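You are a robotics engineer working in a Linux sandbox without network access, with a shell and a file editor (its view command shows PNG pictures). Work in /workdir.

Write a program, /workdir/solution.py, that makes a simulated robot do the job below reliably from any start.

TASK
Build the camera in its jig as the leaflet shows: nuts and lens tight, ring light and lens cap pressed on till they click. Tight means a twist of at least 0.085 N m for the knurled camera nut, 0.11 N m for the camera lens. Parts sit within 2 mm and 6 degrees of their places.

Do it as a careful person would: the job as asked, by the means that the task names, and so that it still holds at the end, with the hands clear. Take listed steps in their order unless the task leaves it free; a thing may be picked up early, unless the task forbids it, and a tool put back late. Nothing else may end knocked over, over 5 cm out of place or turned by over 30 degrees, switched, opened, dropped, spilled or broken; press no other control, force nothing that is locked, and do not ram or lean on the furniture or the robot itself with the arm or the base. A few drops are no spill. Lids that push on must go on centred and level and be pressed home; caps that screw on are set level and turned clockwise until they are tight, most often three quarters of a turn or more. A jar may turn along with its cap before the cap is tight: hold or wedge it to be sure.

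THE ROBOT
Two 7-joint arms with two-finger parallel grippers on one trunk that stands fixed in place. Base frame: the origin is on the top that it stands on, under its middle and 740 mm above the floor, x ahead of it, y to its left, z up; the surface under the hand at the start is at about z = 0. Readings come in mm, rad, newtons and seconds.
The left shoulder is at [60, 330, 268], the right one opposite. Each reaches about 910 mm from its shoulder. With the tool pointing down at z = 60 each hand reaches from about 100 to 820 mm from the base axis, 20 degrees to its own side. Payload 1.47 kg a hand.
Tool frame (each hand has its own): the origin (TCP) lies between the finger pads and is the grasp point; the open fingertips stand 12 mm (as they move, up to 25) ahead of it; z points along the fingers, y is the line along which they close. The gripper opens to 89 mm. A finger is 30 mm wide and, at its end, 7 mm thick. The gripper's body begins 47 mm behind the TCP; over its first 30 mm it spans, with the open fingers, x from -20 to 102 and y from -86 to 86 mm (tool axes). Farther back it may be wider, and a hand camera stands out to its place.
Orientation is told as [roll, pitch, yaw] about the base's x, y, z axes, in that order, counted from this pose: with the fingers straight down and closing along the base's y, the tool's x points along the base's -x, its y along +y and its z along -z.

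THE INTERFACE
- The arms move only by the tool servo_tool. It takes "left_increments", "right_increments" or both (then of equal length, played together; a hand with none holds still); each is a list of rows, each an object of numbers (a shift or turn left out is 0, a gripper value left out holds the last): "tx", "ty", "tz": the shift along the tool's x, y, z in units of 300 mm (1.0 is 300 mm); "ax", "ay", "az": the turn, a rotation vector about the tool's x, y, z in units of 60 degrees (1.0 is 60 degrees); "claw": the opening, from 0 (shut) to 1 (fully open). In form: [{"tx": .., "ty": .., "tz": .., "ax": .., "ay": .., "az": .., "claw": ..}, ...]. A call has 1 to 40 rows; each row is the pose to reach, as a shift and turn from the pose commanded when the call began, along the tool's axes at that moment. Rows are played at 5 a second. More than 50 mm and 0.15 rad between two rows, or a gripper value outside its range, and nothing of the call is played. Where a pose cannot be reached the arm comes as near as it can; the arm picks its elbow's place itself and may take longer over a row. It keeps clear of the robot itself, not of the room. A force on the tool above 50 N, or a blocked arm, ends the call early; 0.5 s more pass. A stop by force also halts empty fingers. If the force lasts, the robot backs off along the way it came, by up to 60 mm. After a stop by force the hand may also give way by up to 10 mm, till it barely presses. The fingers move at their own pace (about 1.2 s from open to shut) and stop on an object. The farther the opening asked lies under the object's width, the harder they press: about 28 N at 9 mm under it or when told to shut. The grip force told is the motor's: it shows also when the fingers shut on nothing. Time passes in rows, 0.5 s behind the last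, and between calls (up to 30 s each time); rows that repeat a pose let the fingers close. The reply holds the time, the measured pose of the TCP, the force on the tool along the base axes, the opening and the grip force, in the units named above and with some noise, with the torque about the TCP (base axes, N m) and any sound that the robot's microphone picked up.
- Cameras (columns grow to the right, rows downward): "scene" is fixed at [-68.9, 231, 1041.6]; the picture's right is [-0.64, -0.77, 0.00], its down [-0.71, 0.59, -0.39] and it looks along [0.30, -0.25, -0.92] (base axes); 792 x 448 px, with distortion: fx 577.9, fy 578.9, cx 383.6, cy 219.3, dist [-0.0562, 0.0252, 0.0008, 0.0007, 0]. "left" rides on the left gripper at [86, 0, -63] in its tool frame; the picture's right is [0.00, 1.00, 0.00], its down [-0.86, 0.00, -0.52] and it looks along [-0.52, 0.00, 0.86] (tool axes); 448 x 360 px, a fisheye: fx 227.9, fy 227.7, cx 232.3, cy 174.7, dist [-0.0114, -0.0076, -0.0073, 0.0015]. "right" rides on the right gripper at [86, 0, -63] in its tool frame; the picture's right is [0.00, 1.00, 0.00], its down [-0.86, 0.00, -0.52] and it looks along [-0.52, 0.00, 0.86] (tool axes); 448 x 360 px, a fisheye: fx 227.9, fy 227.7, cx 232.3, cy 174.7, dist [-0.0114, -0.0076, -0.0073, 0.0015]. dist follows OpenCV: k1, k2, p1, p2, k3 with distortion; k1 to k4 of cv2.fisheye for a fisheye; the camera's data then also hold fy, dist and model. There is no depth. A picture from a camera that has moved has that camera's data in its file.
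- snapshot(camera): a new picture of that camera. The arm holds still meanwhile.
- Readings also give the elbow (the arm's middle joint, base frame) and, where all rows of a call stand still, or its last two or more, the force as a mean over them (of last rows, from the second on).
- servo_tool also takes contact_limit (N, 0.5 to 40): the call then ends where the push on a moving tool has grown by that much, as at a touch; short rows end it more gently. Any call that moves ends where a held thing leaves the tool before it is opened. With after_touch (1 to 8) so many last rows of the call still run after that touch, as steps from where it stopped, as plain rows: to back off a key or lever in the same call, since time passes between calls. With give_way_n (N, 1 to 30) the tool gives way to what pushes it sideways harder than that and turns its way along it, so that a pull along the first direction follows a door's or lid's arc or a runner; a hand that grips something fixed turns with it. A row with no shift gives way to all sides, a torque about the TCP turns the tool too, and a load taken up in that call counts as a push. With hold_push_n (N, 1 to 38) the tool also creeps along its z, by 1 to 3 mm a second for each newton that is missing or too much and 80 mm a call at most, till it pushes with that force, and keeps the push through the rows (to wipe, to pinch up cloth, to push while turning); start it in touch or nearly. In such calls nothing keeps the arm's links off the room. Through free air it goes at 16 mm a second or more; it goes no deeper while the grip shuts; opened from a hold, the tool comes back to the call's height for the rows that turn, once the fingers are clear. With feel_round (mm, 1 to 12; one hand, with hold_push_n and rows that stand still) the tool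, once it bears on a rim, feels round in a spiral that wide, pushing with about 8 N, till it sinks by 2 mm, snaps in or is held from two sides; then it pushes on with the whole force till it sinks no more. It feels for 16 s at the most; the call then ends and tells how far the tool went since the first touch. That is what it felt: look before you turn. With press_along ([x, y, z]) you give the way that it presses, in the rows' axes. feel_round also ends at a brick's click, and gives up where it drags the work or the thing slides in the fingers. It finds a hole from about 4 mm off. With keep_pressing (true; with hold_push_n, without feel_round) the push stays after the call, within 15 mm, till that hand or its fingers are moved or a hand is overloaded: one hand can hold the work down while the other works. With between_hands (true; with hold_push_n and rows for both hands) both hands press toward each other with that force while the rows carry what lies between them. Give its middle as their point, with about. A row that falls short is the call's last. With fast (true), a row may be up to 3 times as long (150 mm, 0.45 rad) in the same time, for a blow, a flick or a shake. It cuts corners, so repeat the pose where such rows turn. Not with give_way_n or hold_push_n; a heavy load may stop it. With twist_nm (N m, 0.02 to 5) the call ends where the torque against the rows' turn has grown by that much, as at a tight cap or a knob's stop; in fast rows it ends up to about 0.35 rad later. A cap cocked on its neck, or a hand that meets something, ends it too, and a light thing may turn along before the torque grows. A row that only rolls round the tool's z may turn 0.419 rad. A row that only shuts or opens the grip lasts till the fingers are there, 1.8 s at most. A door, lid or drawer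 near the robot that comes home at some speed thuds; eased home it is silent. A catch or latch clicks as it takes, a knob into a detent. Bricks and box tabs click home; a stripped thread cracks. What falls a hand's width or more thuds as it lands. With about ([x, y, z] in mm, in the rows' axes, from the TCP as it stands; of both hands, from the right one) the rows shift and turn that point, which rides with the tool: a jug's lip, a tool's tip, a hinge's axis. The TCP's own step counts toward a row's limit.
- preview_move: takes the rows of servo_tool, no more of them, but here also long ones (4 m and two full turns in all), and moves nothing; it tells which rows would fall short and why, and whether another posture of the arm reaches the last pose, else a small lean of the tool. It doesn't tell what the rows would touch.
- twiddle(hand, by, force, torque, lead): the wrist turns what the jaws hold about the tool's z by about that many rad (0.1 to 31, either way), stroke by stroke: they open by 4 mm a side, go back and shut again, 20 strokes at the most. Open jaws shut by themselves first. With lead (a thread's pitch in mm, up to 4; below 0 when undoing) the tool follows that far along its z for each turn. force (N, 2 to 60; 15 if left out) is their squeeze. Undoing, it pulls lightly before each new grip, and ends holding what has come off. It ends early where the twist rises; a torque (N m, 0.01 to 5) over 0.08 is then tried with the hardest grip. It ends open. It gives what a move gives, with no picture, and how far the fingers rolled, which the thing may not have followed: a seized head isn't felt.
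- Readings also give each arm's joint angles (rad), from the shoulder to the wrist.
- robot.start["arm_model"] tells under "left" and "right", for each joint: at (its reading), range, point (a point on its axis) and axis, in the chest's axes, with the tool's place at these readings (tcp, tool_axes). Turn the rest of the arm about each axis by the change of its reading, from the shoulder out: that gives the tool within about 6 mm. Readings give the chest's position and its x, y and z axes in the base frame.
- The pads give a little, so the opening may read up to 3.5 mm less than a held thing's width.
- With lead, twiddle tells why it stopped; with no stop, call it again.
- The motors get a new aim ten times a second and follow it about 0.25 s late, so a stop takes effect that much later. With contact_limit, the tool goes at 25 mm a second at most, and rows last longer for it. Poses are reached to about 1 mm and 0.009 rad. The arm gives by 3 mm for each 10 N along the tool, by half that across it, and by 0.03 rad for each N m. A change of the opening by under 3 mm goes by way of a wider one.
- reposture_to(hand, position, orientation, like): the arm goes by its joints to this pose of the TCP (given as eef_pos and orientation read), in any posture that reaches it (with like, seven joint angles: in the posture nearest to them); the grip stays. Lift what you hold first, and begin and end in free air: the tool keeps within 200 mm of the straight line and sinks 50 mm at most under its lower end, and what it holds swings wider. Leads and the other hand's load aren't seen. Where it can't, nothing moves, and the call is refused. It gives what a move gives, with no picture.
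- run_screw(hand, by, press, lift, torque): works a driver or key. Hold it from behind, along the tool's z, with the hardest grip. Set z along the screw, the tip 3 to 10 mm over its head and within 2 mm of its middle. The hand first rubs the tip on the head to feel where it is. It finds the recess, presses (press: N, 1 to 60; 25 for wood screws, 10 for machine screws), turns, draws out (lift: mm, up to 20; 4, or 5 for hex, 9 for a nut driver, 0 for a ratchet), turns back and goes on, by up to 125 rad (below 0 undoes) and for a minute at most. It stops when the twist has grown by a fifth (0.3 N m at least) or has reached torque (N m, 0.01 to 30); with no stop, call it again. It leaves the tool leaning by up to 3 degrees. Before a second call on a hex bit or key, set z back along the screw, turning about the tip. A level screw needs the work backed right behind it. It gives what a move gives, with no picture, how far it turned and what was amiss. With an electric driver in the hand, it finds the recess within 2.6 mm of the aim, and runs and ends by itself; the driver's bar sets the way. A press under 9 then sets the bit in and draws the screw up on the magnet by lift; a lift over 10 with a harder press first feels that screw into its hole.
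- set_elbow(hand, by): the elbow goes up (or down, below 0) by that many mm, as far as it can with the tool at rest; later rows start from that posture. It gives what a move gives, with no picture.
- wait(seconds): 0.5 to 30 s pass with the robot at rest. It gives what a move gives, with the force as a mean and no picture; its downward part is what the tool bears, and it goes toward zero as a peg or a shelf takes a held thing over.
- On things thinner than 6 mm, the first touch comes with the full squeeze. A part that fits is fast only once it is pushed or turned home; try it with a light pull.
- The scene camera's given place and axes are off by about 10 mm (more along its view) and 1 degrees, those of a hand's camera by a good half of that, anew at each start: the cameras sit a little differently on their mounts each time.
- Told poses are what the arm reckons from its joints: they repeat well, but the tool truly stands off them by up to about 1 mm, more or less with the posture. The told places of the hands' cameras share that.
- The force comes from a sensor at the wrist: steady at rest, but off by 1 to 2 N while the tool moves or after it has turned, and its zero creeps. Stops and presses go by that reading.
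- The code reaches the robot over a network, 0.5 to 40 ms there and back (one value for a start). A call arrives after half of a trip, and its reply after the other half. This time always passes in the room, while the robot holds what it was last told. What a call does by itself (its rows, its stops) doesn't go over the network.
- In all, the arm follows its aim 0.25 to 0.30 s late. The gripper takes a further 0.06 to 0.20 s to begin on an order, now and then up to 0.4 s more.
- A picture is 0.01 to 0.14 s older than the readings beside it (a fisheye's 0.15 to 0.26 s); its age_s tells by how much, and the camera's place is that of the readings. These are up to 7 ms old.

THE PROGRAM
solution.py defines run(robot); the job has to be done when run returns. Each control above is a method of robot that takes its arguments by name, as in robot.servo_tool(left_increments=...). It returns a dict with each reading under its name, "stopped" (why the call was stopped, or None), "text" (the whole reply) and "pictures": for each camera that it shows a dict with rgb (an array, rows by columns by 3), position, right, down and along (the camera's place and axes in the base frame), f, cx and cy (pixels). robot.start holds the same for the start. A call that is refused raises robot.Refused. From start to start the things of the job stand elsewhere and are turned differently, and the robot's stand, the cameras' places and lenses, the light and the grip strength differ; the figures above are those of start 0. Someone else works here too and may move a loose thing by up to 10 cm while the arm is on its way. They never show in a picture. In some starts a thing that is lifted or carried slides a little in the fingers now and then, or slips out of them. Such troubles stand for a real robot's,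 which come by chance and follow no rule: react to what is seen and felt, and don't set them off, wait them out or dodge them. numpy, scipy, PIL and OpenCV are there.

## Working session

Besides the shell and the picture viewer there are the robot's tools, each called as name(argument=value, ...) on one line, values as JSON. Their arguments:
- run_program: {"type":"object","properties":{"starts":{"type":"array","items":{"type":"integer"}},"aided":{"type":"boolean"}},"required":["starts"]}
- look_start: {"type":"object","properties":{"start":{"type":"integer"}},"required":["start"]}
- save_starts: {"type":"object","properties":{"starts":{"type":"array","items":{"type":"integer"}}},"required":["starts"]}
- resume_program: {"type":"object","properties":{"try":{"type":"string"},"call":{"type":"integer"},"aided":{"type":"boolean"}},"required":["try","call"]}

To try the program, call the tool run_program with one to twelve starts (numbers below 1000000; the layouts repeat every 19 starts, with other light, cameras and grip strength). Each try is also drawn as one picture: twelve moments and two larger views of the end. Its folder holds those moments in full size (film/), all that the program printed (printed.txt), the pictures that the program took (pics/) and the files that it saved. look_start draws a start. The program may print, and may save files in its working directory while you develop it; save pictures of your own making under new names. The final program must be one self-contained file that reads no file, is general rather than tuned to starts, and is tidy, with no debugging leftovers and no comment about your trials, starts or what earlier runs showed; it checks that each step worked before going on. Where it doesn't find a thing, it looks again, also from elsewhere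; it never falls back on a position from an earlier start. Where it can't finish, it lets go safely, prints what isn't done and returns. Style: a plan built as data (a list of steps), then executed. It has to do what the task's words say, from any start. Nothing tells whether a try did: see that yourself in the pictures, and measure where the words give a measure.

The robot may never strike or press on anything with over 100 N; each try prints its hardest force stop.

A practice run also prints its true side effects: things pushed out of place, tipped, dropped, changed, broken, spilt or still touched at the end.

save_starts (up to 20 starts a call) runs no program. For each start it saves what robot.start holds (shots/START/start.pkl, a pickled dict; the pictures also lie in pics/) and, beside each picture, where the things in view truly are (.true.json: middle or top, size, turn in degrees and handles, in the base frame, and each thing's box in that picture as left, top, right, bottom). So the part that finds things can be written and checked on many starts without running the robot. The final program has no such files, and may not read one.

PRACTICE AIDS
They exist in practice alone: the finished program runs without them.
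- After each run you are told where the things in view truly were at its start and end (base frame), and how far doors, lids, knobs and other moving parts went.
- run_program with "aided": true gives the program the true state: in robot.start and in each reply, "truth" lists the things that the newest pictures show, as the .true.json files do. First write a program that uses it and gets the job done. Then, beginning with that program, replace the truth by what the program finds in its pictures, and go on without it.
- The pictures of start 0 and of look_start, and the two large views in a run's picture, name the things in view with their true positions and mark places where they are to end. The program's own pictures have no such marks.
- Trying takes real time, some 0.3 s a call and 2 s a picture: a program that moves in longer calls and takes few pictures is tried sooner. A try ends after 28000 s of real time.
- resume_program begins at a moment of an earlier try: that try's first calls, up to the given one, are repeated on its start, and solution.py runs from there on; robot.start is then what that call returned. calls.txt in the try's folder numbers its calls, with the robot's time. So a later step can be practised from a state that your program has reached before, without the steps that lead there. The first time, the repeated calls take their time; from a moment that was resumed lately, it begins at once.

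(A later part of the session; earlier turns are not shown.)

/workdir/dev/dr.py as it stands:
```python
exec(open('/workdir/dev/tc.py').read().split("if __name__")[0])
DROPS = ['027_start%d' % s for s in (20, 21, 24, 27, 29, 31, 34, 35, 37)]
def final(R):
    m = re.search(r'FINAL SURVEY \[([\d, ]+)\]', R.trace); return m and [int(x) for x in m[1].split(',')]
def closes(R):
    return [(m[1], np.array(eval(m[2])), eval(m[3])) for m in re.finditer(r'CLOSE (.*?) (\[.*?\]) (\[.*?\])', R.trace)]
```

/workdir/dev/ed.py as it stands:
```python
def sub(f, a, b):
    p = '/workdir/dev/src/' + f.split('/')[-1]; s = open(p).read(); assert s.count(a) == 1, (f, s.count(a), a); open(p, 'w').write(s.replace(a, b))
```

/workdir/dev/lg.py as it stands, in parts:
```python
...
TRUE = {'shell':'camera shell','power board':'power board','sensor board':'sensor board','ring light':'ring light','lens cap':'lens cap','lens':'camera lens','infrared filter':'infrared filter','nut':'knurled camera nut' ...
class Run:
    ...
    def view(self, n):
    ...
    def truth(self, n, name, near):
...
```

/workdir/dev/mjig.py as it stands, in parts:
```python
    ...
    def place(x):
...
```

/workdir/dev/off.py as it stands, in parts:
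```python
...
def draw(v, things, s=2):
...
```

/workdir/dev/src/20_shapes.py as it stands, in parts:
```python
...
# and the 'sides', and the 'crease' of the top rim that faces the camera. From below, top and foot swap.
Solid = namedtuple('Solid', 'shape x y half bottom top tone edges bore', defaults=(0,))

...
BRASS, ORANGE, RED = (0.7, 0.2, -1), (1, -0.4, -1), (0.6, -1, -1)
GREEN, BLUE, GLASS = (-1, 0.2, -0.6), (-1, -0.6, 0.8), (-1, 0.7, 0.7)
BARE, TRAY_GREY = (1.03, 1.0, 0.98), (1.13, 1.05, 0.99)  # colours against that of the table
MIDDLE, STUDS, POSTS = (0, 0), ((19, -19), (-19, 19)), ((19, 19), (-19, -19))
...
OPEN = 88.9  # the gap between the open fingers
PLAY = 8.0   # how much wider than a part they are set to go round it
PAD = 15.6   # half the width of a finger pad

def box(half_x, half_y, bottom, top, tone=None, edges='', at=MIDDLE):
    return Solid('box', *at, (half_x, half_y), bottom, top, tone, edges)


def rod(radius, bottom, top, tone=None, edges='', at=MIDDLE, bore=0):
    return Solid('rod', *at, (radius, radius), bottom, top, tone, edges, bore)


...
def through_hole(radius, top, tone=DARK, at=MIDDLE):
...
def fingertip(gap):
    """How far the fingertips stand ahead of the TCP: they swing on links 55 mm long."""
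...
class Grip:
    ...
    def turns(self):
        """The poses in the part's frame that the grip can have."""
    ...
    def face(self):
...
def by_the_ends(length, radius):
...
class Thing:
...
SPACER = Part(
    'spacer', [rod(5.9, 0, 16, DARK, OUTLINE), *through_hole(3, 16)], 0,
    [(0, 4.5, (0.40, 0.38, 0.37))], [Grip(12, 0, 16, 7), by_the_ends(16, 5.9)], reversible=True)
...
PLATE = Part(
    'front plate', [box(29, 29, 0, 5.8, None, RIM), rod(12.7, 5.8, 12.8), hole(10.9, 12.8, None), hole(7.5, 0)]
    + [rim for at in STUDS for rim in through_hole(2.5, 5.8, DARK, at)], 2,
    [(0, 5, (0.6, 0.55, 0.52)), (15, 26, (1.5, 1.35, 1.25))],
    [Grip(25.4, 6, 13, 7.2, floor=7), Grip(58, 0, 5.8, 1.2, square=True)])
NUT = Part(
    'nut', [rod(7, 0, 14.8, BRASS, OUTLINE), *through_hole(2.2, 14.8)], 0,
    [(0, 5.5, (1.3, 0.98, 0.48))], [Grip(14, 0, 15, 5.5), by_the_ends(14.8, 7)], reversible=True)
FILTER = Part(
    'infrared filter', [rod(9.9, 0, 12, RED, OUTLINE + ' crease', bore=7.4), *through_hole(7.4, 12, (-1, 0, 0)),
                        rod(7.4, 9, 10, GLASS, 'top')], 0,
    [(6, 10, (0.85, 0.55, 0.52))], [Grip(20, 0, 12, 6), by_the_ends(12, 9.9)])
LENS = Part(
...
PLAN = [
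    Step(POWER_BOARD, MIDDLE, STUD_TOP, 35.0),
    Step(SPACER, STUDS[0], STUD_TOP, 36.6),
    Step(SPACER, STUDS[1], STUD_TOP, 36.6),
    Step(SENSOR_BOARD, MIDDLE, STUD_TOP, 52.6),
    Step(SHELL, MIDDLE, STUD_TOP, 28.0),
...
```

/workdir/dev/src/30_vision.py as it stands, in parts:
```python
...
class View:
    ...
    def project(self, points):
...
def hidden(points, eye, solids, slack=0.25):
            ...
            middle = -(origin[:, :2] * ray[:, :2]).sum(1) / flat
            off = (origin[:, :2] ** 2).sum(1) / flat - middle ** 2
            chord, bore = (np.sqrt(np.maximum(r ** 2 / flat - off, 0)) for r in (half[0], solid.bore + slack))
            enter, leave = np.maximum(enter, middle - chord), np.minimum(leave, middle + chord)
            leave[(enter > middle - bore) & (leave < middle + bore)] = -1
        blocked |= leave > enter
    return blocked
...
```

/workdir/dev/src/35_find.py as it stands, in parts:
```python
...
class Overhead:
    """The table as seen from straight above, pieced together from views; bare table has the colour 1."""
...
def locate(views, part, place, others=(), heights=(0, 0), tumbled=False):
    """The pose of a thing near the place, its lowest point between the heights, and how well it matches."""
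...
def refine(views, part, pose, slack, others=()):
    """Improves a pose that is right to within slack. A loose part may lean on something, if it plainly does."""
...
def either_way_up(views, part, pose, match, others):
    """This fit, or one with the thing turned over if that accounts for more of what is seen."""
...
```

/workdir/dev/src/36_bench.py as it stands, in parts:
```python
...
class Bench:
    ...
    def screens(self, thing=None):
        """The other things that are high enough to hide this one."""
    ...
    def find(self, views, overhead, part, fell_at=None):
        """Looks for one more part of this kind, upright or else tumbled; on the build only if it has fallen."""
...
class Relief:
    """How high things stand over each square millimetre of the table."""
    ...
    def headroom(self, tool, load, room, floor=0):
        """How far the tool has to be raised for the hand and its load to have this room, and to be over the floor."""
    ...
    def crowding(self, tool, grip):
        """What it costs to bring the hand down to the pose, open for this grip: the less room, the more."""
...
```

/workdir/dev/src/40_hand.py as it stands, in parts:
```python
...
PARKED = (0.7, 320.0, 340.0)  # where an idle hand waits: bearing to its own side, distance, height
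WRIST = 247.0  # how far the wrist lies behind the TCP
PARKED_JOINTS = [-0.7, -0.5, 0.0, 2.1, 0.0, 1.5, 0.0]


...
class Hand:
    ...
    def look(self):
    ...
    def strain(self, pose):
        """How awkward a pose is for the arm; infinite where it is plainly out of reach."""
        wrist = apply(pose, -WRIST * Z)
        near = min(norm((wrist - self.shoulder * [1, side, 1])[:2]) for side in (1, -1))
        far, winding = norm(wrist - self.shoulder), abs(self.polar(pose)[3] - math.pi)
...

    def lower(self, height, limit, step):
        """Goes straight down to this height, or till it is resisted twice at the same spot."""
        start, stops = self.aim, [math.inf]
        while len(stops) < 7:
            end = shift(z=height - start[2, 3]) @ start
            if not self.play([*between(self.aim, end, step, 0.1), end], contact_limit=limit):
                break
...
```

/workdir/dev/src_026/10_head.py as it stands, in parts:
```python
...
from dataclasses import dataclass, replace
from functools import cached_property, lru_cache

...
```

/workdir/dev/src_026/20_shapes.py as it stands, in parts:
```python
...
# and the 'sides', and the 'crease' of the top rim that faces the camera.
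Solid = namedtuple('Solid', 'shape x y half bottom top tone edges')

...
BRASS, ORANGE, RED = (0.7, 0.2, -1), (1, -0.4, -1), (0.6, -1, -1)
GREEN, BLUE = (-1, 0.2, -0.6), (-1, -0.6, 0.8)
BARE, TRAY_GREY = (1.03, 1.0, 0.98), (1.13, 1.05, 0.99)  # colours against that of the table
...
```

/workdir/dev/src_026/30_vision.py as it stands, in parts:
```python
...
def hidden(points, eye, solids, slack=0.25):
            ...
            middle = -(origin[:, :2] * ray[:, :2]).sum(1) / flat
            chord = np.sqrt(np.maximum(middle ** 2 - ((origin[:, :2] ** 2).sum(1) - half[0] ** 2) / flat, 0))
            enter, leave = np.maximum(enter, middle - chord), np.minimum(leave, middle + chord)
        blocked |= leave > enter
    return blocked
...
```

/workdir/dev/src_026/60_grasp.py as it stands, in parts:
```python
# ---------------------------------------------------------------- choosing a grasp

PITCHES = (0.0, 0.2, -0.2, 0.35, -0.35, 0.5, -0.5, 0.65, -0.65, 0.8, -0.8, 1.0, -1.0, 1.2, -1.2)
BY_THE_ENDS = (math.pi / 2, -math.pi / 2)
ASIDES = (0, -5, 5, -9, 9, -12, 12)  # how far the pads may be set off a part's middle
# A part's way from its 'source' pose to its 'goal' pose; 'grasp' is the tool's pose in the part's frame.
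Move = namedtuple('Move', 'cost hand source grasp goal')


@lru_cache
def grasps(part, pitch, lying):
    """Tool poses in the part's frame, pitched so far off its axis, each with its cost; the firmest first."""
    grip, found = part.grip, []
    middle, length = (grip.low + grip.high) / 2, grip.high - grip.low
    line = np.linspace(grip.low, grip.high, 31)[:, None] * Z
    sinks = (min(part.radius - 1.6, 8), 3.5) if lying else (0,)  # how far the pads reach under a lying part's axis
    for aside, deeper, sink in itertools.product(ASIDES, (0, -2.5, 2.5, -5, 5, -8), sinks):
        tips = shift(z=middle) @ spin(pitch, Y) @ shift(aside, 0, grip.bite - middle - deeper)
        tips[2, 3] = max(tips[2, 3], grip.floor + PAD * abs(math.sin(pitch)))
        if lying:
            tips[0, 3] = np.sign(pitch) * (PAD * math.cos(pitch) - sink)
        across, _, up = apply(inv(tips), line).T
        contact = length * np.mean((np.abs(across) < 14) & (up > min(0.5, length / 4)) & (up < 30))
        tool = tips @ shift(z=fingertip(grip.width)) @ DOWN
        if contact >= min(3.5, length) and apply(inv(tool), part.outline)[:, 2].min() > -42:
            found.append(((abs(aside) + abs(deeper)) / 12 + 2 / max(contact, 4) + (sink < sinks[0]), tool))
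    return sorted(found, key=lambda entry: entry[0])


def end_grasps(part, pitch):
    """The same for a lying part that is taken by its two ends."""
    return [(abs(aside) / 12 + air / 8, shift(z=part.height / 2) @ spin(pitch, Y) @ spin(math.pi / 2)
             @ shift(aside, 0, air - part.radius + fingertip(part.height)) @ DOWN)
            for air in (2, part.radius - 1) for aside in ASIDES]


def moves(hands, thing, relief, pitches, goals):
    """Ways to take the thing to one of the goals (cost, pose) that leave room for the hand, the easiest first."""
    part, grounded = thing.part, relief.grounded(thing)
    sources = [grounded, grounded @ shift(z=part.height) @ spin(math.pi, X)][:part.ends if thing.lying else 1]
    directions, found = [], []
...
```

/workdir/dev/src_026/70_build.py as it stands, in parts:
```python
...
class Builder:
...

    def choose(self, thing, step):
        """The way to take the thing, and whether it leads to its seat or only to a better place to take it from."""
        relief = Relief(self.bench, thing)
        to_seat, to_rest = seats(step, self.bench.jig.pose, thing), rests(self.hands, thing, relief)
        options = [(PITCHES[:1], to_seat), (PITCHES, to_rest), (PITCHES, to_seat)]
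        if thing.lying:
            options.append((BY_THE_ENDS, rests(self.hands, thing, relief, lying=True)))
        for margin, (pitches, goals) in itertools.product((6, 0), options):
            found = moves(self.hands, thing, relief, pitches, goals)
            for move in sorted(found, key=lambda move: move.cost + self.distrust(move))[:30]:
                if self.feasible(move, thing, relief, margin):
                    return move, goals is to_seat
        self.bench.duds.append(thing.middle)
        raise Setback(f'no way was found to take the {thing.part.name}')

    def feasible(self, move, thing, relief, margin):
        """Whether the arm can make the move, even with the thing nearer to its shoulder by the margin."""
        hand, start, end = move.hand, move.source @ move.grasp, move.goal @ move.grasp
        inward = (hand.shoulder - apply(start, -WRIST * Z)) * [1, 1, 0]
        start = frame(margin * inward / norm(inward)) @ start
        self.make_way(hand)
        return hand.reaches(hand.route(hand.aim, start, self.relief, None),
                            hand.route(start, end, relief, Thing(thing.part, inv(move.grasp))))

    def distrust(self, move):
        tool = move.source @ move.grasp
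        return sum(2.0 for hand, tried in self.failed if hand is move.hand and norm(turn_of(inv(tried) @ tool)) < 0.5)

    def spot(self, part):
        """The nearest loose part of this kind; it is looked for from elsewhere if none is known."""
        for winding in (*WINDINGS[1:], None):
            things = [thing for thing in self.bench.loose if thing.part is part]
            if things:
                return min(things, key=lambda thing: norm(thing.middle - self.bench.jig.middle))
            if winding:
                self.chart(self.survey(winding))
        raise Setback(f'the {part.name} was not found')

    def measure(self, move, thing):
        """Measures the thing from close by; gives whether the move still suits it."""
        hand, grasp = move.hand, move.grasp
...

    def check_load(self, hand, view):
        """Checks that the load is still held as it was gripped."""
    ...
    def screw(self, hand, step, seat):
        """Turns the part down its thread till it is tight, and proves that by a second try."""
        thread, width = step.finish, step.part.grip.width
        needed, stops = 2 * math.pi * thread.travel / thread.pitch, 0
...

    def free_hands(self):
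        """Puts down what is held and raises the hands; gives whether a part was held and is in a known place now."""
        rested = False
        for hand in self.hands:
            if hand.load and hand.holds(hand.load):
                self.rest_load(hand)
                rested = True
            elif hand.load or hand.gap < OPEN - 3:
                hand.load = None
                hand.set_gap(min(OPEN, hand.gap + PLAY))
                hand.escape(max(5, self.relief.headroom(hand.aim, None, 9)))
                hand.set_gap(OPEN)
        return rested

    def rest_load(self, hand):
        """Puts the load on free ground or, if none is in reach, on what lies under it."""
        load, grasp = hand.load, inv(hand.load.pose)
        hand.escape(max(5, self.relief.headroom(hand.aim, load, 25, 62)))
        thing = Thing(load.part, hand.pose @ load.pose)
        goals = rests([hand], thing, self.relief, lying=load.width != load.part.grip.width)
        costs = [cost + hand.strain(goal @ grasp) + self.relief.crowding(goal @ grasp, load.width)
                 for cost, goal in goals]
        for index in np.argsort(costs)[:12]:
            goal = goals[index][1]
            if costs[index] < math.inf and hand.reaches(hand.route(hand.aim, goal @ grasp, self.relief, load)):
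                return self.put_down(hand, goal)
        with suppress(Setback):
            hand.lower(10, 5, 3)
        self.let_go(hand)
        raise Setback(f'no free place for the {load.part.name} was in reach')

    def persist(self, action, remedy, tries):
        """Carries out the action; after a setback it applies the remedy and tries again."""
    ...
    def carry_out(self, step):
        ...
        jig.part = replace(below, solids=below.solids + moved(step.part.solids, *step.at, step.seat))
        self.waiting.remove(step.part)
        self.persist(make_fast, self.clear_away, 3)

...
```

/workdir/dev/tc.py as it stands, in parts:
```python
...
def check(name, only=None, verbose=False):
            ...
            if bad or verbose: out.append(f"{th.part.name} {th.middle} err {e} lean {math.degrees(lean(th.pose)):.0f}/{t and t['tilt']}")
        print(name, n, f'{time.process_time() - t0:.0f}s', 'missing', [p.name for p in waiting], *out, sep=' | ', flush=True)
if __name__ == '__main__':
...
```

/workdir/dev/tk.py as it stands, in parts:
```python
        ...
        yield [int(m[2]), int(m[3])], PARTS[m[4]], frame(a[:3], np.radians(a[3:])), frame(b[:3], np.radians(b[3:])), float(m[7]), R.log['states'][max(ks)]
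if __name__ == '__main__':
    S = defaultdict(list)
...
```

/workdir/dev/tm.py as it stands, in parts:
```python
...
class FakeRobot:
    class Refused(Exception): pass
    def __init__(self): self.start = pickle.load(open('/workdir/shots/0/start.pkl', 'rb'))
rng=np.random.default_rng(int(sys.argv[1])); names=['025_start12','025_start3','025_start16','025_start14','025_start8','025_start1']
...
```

```bash
cd /workdir/dev
cat > tmp.py <<'EOF'
from ed import sub
f = 'src/20_shapes.py'
sub(f, "tone edges bore', defaults=(0,))", "tone edges')")
sub(f, "at=MIDDLE, bore=0):\n    return Solid('rod', *at, (radius, radius), bottom, top, tone, edges, bore)", "at=MIDDLE):\n    return Solid('rod', *at, (radius, radius), bottom, top, tone, edges)")
sub(f, "GREEN, BLUE, GLASS = (-1, 0.2, -0.6), (-1, -0.6, 0.8), (-1, 0.7, 0.7)", "GREEN, BLUE = (-1, 0.2, -0.6), (-1, -0.6, 0.8)")
sub(f, """' crease', bore=7.4), *through_hole(7.4, 12, (-1, 0, 0)),
                        rod(7.4, 9, 10, GLASS, 'top')], 0,""", """' crease'), *through_hole(7.4, 12, (-1, 0, 0))], 0,""")
sub(f, "by_the_ends(12, 9.9)])", "by_the_ends(12, 9.9)], reversible=True)")
sub('30_vision.py', """            off = (origin[:, :2] ** 2).sum(1) / flat - middle ** 2
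            chord, bore = (np.sqrt(np.maximum(r ** 2 / flat - off, 0)) for r in (half[0], solid.bore + slack))
            enter, leave = np.maximum(enter, middle - chord), np.minimum(leave, middle + chord)
            leave[(enter > middle - bore) & (leave < middle + bore)] = -1
""", """            chord = np.sqrt(np.maximum(middle ** 2 - ((origin[:, :2] ** 2).sum(1) - half[0] ** 2) / flat, 0))
            enter, leave = np.maximum(enter, middle - chord), np.minimum(leave, middle + chord)
""")
open('src/60_grasp.py', 'w').write('''# ---------------------------------------------------------------- choosing a grasp

PITCHES = np.radians(np.arange(-170, 181, 10))  # turns of the tool about the line along which the fingers close
ASIDES = (0, -5, 5, -9, 9, -12, 12)             # how far the pads may be set off a part's middle
DEPTHS = (0, -2.5, 2.5, -5, 5, -8, 8, -12)      # how much deeper than at best they may reach
# The least and the most that a part leans when it is put down; a flat one topples upright from its edge.
UPRIGHT, TOPPLING, LYING, UPSIDE_DOWN = (0, 0.05), (0.05, 1.25), (1.52, 1.62), (3.09, 3.2)
# A part's way from its 'source' pose to its 'goal' pose; 'grasp' is the tool's pose in the part's frame.
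Move = namedtuple('Move', 'cost hand source grip grasp goal')


@lru_cache(None)
def grasps(part, grip, pitch):
    """Tool poses in the grip's frame, pitched so far, each with its cost; the firmest first."""
    middle, length, found = (grip.low + grip.high) / 2, grip.high - grip.low, []
    outline = apply(inv(grip.turns[0]), part.outline)
    for aside, deeper in itertools.product(ASIDES + (-17, 17, -22, 22, -27, 27) * grip.square, DEPTHS):
        tips = shift(z=middle) @ spin(pitch, Y) @ shift(aside, 0, grip.bite - middle - deeper)
        if grip.floor:
            tips[2, 3] = max(tips[2, 3], grip.floor + PAD * abs(math.sin(pitch)))
        across, _, up = apply(inv(tips), grip.face).T
        touched = grip.face[(np.abs(across) < PAD - 1.6) & (up > 0.5 + 0.5 * (length > 8)) & (up < 30)]
        contact = norm(np.ptp(touched, axis=0)) if len(touched) else 0
        tool = tips @ shift(z=fingertip(grip.width)) @ DOWN
        if contact > (9 if grip.square else 3.2) and apply(inv(tool), outline)[:, 2].min() > -42:
            found.append(((abs(aside) + abs(deeper)) / 12 + 2 / contact + 4 / up.max(), tool))
    return sorted(found, key=lambda entry: entry[0]) if not grip.floor or abs(pitch) < 1.3 else []


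def approaches(hands, thing, relief, pitches):
    """The directions from which a hand can come at the thing, the least awkward first, each with its grasps."""
    part, grounded = thing.part, relief.grounded(thing)
    sources = [grounded, grounded @ part.flip] if part.reversible else [grounded]
    found = []
    for source, grip in itertools.product(sources, part.grips):
        if lean(source) < 2 or not part.reversible:
            for turn, pitch in itertools.product(grip.turns, pitches):
                roll = 0.6 if grip.square or grip.ends or lean(source) < 1 else 0.15
                if abs((source @ turn)[2, 1]) < roll and grasps(part, grip, pitch):
                    choices = [(cost + (grip is not part.grips[0]), turn @ grasp) for cost, grasp in grasps(part, grip, pitch)]
                    found += [(hand.strain(source @ choices[0][1]), hand, source, grip, choices) for hand in hands]
    return sorted((entry for entry in found if entry[0] < math.inf), key=lambda entry: entry[0])


def ranked(hand, grasp, goals):
    """The goals (cost, pose) that the hand can take a part to, with its strain added; the cheapest first."""
    strained = [(cost + hand.strain(goal @ grasp), goal) for cost, goal in goals]
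    return sorted((entry for entry in strained if entry[0] < math.inf), key=lambda entry: entry[0])


def moves(hands, thing, relief, pitches, goals):
    """Ways to take the thing to one of the goals for its grasp that leave room for the hand, the easiest first."""
    found = []
    for strain, hand, source, grip, choices in approaches(hands, thing, relief, pitches):
        ends = ranked(hand, choices[0][1], goals(choices[0][1]))
        for cost, grasp in choices if ends else ():
            cost += strain + relief.crowding(source @ grasp, grip)
            best = Move(math.inf, hand, source, grip, grasp, None)
            for extra, goal in ends:
                if cost + extra < best.cost:
                    total = cost + extra + relief.crowding(goal @ grasp, grip)
                    best = best._replace(cost=total, goal=goal) if total < best.cost else best
            if best.goal is not None:
                found.append(best)
                break
        if len(found) >= 60:
            break
    return sorted(found, key=lambda move: move.cost)


def seats(step, jig, thing):
    """The poses, each with its cost, in which a part can be let go on the build. It keeps facing as it does."""
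    part, height = step.part, step.seat + (step.finish.travel if isinstance(step.finish, Thread) else 0)
    if part.sides:
        facing = heading(inv(jig) @ thing.pose)
        return [(0.0, jig @ shift(*step.at, height) @ spin(facing - wrap(facing, 2 * math.pi / part.sides)))]
    heights = [(0.0, height)] + [(1.0, step.entry - 11)] * (lean(thing.pose) > 1 and step.entry - 11 > height)
    return [(cost, jig @ shift(*step.at, z) @ spin(k * math.pi / 12)) for cost, z in heights for k in range(24)]


def resting_places(hands, thing, relief):
    """Some spots of free ground that are easy to reach, each with its cost."""
    def cost(spot):
        return min(hand.strain(hand.over(spot, OPEN)) for hand in hands) + norm(spot - thing.middle) / 500

    spots = []
    for spot in sorted(relief.free_spots(1.2 * thing.part.radius + 30), key=cost):
        if len(spots) < 3 and all(norm(spot - other) > 60 for other in [thing.middle, *spots]):
            spots.append(spot)
    return [(cost(spot), spot) for spot in spots]


def rests(places, part, leans, grasp):
    """The poses, each with its cost, in which a part that is held so can be put down at these places."""
    turned = [spin(pitch, Y) @ DOWN @ inv(grasp) for pitch in PITCHES[np.abs(PITCHES) < MOST_LEAN]]
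    turned = [pose for pose in turned if leans[0] <= lean(pose) <= leans[1]]
    laid = [part.laid(pose) for pose in sorted(turned, key=lambda pose: lean(pose @ grasp @ DOWN))[:2]]
    return [(cost, frame(spot) @ spin(k * math.pi / 6) @ pose) for cost, spot in places for k in range(12) for pose in laid]


def ways_to_lay(part):
    """The leans in which a part may be put down if it cannot be set upright in one go."""
    return TOPPLING if part.flat else LYING, UPSIDE_DOWN


''')
f = 'src/40_hand.py'
sub(f, "WRIST = 247.0  # how far the wrist lies behind the TCP\n", "WRIST = 247.0  # how far the wrist lies behind the TCP\nMOST_LEAN = 1.3  # of the tool off the vertical\n")
sub(f, """        wrist = apply(pose, -WRIST * Z)
        near =""", """        if lean(pose @ DOWN) > MOST_LEAN:
            return math.inf
        wrist = apply(pose, -WRIST * Z)
        near =""")
sub(f, '''    def lower(self, height, limit, step):
        """Goes straight down to this height, or till it is resisted twice at the same spot."""
        start, stops = self.aim, [math.inf]
        while len(stops) < 7:
            end = shift(z=height - start[2, 3]) @ start
''', '''    def lower(self, height, limit, step, slant=Z):
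        """Goes straight down to this height, or till it is resisted twice at the same spot."""
        end, stops = frame((height - self.aim[2, 3]) * slant) @ self.aim, [math.inf]
        while len(stops) < 7:
''')

f = 'src/70_build.py'
s = open(f).read()
a, b = s.index("    def choose(self"), s.index("    def check_load(")
s = s[:a] + '''    def choose(self, thing, step):
        """The way to take the thing, if there is one, and whether it leads to its seat or only to a better place."""
        relief, on_build = Relief(self.bench, thing), seats(step, self.bench.jig.pose, thing)
        places = resting_places(self.hands, thing, relief)
        to_seat, (to_stand, *to_lay) = lambda grasp: on_build, [
            partial(rests, places, thing.part, leans) for leans in (UPRIGHT, *ways_to_lay(thing.part))]
        options = [([0.0], to_seat)] + [(PITCHES, goals) for goals in (to_stand, to_seat, *to_lay)]
        found = lru_cache(lambda k: moves(self.hands, thing, relief, *options[k]))
        for margin, k in itertools.product((6, 0), range(len(options))):
            for move in sorted(found(k), key=lambda move: move.cost + self.distrust(move))[:30]:
                if self.feasible(move, thing, relief, margin):
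                    return move, options[k][1] is to_seat
        return None, False

    def feasible(self, move, thing, relief, margin):
        """Whether the arm can make the move, even with the thing nearer to its shoulder by the margin."""
        hand, start, end = move.hand, move.source @ move.grasp, move.goal @ move.grasp
        inward = (hand.shoulder - apply(start, -WRIST * Z)) * [1, 1, 0]
        start = frame(margin * inward / norm(inward)) @ start
        self.make_way(hand)
        return hand.reaches(hand.route(hand.aim, start, self.relief, None),
                            hand.route(start, end, relief, Thing(thing.part, inv(move.grasp), move.grip)))

    def distrust(self, move):
        tool = move.source @ move.grasp
        return sum(2.0 for hand, tried in self.failed if hand is move.hand and norm(turn_of(inv(tried) @ tool)) < 0.5)

    def spot(self, part):
        """The loose part of this kind that has fallen, or else the nearest; if none is known, it is looked for."""
        for winding in (*WINDINGS[1:], None):
            things = [thing for thing in self.bench.loose if thing.part is part]
            if things:
                return min(things, key=lambda thing: (thing.sure, norm(thing.middle - self.bench.jig.middle)))
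            if winding:
                self.chart(self.survey(winding))
        raise Setback(f'the {part.name} was not found')

    def look_about(self, thing):
        """Pictures from several sides of the place where the thing was last known to be."""
        hand = min(self.hands, key=lambda hand: hand.strain(hand.over(thing.middle, OPEN)))
        bearing, distance, height = hand.polar(hand.over(thing.middle + 50 * Z, OPEN))[:3]
        self.make_way(hand)
        hand.set_gap(OPEN)
        views = []
        for winding in (math.pi + 1.5, math.pi, math.pi - 1.5):
            pose = hand.from_polar(bearing, np.clip(distance, 260, 520), height, winding) @ shift(-25)
            pose = shift(z=max(0, self.relief.headroom(pose, None, 25))) @ pose
            if hand.reaches(hand.route(hand.aim, pose, self.relief, None)):
                self.travel(hand, pose)
            views.append(hand.look())
        return views

    def find_again(self, thing, views):
        """Looks for the thing all over these views; gives it as it is found there."""
        self.bench.loose.remove(thing)
        found = self.bench.find(views, Overhead(views, self.bench.robot), thing.part, thing.middle)
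        self.relief = Relief(self.bench)
        if not found:
            self.bench.duds.append(thing.middle)
            raise Setback(f'the {thing.part.name} is not where it was last seen')
        return found

    def measure(self, move, thing):
        """Measures the thing from close by; gives it as it is seen, and whether the move still suits it."""
        hand, part = move.hand, thing.part
        self.make_way(hand)
        if hand.gap < OPEN - 3:
            hand.set_gap(OPEN)
        views, others = self.close_views(hand, move.source @ move.grasp), self.bench.screens(thing)
        pose, match = either_way_up(views, part, *refine(views, part, move.source, 5, others), others)
        if match < 0.55:
            thing = self.find_again(thing, views)
        else:
            thing.pose = pose
        if part.reversible and lean(inv(move.source) @ thing.pose) > 2:
            thing.pose = thing.pose @ part.flip
        self.relief, without = Relief(self.bench), Relief(self.bench, thing)
        change = inv(move.source) @ thing.pose
        return thing, (norm(turn_of(change)) < 0.3 and norm(change[:3, 3]) < 20
                       and without.crowding(without.grounded(thing) @ move.grasp, move.grip) < math.inf
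                       and self.feasible(move._replace(source=thing.pose), thing, without, 0))

    def pick_up(self, move, thing):
        hand, part, tool = move.hand, thing.part, thing.pose @ move.grasp
        self.failed.append((hand, tool))
        slant = Z - tool[2, 1] * tool[:3, 1]  # the way up between the pads
        slant /= slant[2]
        hand.set_gap(move.grip.width + PLAY)
        hand.move(frame((hand.aim[2, 3] - tool[2, 3]) * slant) @ tool)
        hand.lower(tool[2, 3], 8, 5, slant)
        if hand.pose[2, 3] > tool[2, 3] + 2.5:
            raise Setback(f'the fingers met something on their way to the {part.name}')
        hand.settle(tool, 0.6)
        hand.set_gap(0)
        load = Thing(part, inv(move.grasp), move.grip)
        load.pose[[0, 2], 3] = (inv(hand.pose) @ thing.pose)[[0, 2], 3]
        if not hand.holds(load):
            raise Setback(f'the fingers did not close on the {part.name}')
        hand.load = load
        self.bench.loose.remove(thing)
        self.relief = Relief(self.bench)
        hand.rise(15, 4)

    def let_go(self, hand):
        hand.set_gap(hand.load.grip.width + PLAY)
        hand.load = None

    def withdraw(self, hand):
        """Raises the empty hand clear of all things and opens it."""
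        self.relief = Relief(self.bench)
        hand.rise(max(5, self.relief.headroom(hand.aim, None, 9)))
        hand.set_gap(OPEN)

    def put_down(self, hand, goal):
        part, tool = hand.load.part, goal @ inv(hand.load.pose)
        self.travel(hand, shift(z=12) @ tool)
        hand.lower(tool[2, 3] - 4, 5, 2)
        self.let_go(hand)
        self.bench.loose.append(Thing(part, goal, sure=lean(goal) < UPRIGHT[1]))
        self.withdraw(hand)

    def fetch(self, step):
        """Takes up the step's part, if need be by way of better places; gives the move that brings it to its seat."""
        thing, seen_well = self.spot(step.part), False
        for _ in range(9):
            for hand in self.hands:
                if hand.wound_up:
                    hand.park(self.relief)
            move, direct = self.choose(thing, step) if thing.sure else (None, False)
            if move is None and seen_well:
                self.bench.duds.append(thing.middle)
                break
            if move is None:
                thing, seen_well = self.find_again(thing, self.look_about(thing)), True
                continue
            thing, suits = self.measure(move, thing)
            if suits:
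                self.pick_up(move, thing)
                if direct:
                    return move
                self.put_down(move.hand, move.goal)
                thing, seen_well = self.bench.loose[-1], False
        raise Setback(f'no way was found to take the {step.part.name}')

''' + s[b:]
a, b = s.index("    def free_hands("), s.index("    def persist(")
s = s[:a] + '''    def free_hands(self):
        """Puts down what is held and raises the hands; gives whether there was a load, which is on the chart again."""
        loads = [hand.load for hand in self.hands]
        for hand, load in zip(self.hands, loads):
            if load and hand.holds(load):
                self.rest_load(hand)
            elif load or hand.gap < OPEN - 3:
                fallen = [Thing(load.part, hand.pose @ load.pose, sure=False)] if load else []
                hand.load = None
                hand.set_gap(min(OPEN, hand.gap + PLAY))
                hand.escape(max(5, self.relief.headroom(hand.aim, None, 9)))
                hand.set_gap(OPEN)
                self.bench.loose += fallen
        return any(loads)

    def rest_load(self, hand):
        """Puts the load on free ground or, if none is in reach, on what lies under it."""
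        load, grasp = hand.load, inv(hand.load.pose)
        hand.escape(max(5, self.relief.headroom(hand.aim, load, 25, 62)))
        places = resting_places([hand], Thing(load.part, hand.pose @ load.pose), self.relief)
        for leans in (UPRIGHT, *ways_to_lay(load.part)):
            goals = [goal for _, goal in ranked(hand, grasp, rests(places, load.part, leans, grasp))
                     if self.relief.crowding(goal @ grasp, load.grip) < math.inf]
            for goal in goals[:12]:
                if hand.reaches(hand.route(hand.aim, goal @ grasp, self.relief, load)):
                    return self.put_down(hand, goal)
        with suppress(Setback):
            hand.lower(10, 5, 3)
        self.let_go(hand)
        raise Setback(f'no free place for the {load.part.name} was in reach')

''' + s[b:]
s = s.replace("step.part.grip.width", "step.part.grips[0].width")
s = s.replace("        self.waiting.remove(step.part)\n", "        self.bench.built.append(Thing(step.part, seat))\n        self.waiting.remove(step.part)\n")
open(f, 'w').write(s)
sub('10_head.py', "from functools import cached_property, lru_cache", "from functools import cached_property, lru_cache, partial")
EOF
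python tmp.py
cat > tp.py <<'EOF'
# offline: chart + close look + plan on the drop experiment's end states
exec(open('/workdir/dev/dr.py').read())
class FakeRobot:
    class Refused(Exception): pass
    def __init__(self): self.start = pickle.load(open('/workdir/shots/0/start.pkl', 'rb'))
def err(th, T):
    t = min([t for t in T if t['name'] == TRUE[th.part.name]], key=lambda t: norm(t['centre'] - th.middle), default=None)
    if not t: return 'no truth', None
    e = th.middle - t['centre']; bad = norm(e) > 4 or tilt_error(th, t) > 9
    return ('BAD ' + str(e.round()) if bad else '') + f" {math.degrees(lean(th.pose)):.0f}/{t['tilt']}", t
def describe(b, th):
    step = next(s for s in PLAN if s.part is th.part); t0 = time.process_time()
    m, direct = b.choose(th, step); dt = f'{time.process_time() - t0:.0f}s'
    return 'NONE ' + dt if m is None else f"{'seat' if direct else 'rest%.0f' % math.degrees(lean(m.goal))} c{m.cost:.1f} g{th.part.grips.index(m.grip)} {dt}"
if __name__ == '__main__':
  for name in sys.argv[1:]:
    R = Run('027_start' + name); ns = final(R); k = max(R.log['states']); st = R.log['states'][k]; T = true_things(R, ns)
    b = Builder(FakeRobot()); b.feasible = lambda *a: True; b.bench = bench_of(st); t0 = time.process_time()
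    b.bench.built = [Thing(s.part, b.bench.jig.pose @ shift(*s.at, s.seat)) for s in PLAN[:k]]
    waiting = [PARTS[p] for p in st['waiting']]; b.bench.chart([R.view(n) for n in ns], waiting)
    out = []
    for th in [t for t in b.bench.loose if t.part.grips]:
        waiting.remove(th.part); e, t = err(th, T)
        if 'BAD' in e: out.append(th.part.name + ' ' + e)
    print('==', name, f'{time.process_time() - t0:.0f}s', 'missing', [p.name for p in waiting], out, flush=True)
    for nm, c, cs in closes(R):
        part = next(p for p in PARTS.values() if TRUE.get(p.name) == nm)
        if part.name not in st['waiting']: continue
        V = [R.view(n) for n in cs]; t0 = time.process_time()
        olds = [t for t in b.bench.loose if t.part is part and norm(t.middle - c) < 25]
        if olds: b.bench.loose.remove(olds[0])
        th = b.bench.find(V, Overhead(V, b.bench.robot), part, c + [10, 10, 60])
        if not th: print('  ', part.name, 'NOT FOUND', c - b.bench.jig.pose[:3, 3], cs); continue
        others = b.bench.screens(th); th.pose, m = either_way_up(V, part, *refine(V, part, th.pose, 5, others), others)
        print('  ', part.name, err(th, T)[0], 'm%.2f' % m, f'{time.process_time() - t0:.0f}s', cs[0], end=' ')
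        th.is_close = True; print(flush=True)
    pickle.dump([(t.part.name, t.pose) for t in b.bench.loose], open(f'/workdir/dev/end_{name}.pkl', 'wb'))
EOF
time (python tp.py 20 21 24 27 > o1.txt 2>&1 & python tp.py 29 31 34 35 37 > o2.txt 2>&1; wait); cat o1.txt o2.txt
```

```text
Still running in the background as job /tmp/bash_jobs.1000/c3213a15487e (pid 6686).
```

```bash
cd /workdir/dev
cat o1.txt o2.txt; ps aux | grep tp.py | head
```

```text
== 20 410s missing [] ['front plate BAD [-12. -35.  -5.] 0/11', 'lens cap BAD [ 49. 500. -22.] 97/0', 'nut BAD [1. 1. 9.] 0/90']
   sensor board  8/8 m0.68 6s 477 
   shell  18/18 m0.90 4s 482 
   front plate BAD [ 18. 503.  -9.] 169/11 m0.65 20s 487 
   infrared filter  0/0 m0.80 3s 493 
   nut  90/90 m0.56 4s 498 
== 29 468s missing [] ['sensor board BAD [-124. -136.   -4.] 97/0', 'nut BAD [1. 0. 2.] 0/90', 'spacer BAD [ 1. -1. -1.] 33/90', 'spacer BAD [-135.  365.   -2.] 0/90']
   power board  4/4 m0.66 5s 406 
   spacer BAD [-138. -221.    0.] 90/90 m0.69 27s 412 
   spacer BAD [-136.  313.    2.] 0/90 m0.79 8s 418 
   shell BAD [ 3.  4. -0.] 5/5 m0.74 4s 423 
   front plate  7/7 m0.90 6s 429 
   nut  90/90 m0.49 6s 434 
agent     6823  0.0  0.0   4320  2636 ?        S    13:37   0:00 grep tp.py
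```

```bash
cd /workdir/dev; kill -- -$(cat /tmp/bash_jobs.1000/c3213a15487e/pid); cat > tmp.py <<'EOF'
exec(open('/workdir/dev/dr.py').read())
ims = []
for name in DROPS:
    R = Run(name); st = R.log['states'][max(R.log['states'])]; b = bench_of(st)
    for nm, c, cs in closes(R):
        t = R.truth(cs[0], nm, c) or R.truth(cs[1], nm, c); part = next(p for p in PARTS.values() if TRUE.get(p.name) == nm)
        if t and part in (NUT, SPACER) and 45 < t['tilt'] < 135 or name[-2:] == '20' and part is PLATE:
            V = [R.view(n) for n in cs]; t0 = time.process_time(); others = b.robot + [b.jig]
            pose, m = locate(V, part, c * [1, 1, 0], others, (0, 16), True); up_ = locate(V, part, c * [1, 1, 0], others, (0, 16))[1]
            print(name, nm, 'lean %.0f m %.2f upright %.2f' % (math.degrees(lean(pose)), m, up_), Thing(part, pose).middle - c, '%.1fs' % (time.process_time() - t0))
            for v in V:
                p = (v.project(c) * 4).astype(int); h = 110
                ims.append(np.pad(draw(v, [(part.solids, pose)], 4), ((400, 400), (400, 400), (0, 0)))[p[1] + 400 - h:p[1] + 400 + h, p[0] + 400 - h:p[0] + 400 + h])
save('a', tile(ims, 6))
EOF
python tmp.py
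```

```text
027_start20 front plate lean 47 m 0.22 upright 0.48 [19.58 -3.23  8.11] 15.9s
027_start20 knurled camera nut lean 90 m 0.56 upright 0.26 [-0.12 -0.96 -0.72] 1.5s
027_start29 board spacer lean 90 m 0.49 upright 0.21 [-0.26 -1.45 -0.85] 1.1s
027_start29 board spacer lean 90 m 0.67 upright 0.21 [ 0.12  0.21 -0.66] 1.2s
027_start29 knurled camera nut lean 90 m 0.49 upright 0.35 [-1.61 -1.21 -2.77] 1.0s
027_start31 knurled camera nut lean 90 m 0.60 upright 0.34 [-0.2  -0.02 -0.58] 1.0s
027_start34 board spacer lean 90 m 0.76 upright 0.30 [-0.49  0.   -0.41] 1.5s
027_start35 knurled camera nut lean 90 m 0.60 upright 0.23 [-0.89 -0.22  0.08] 1.0s
```

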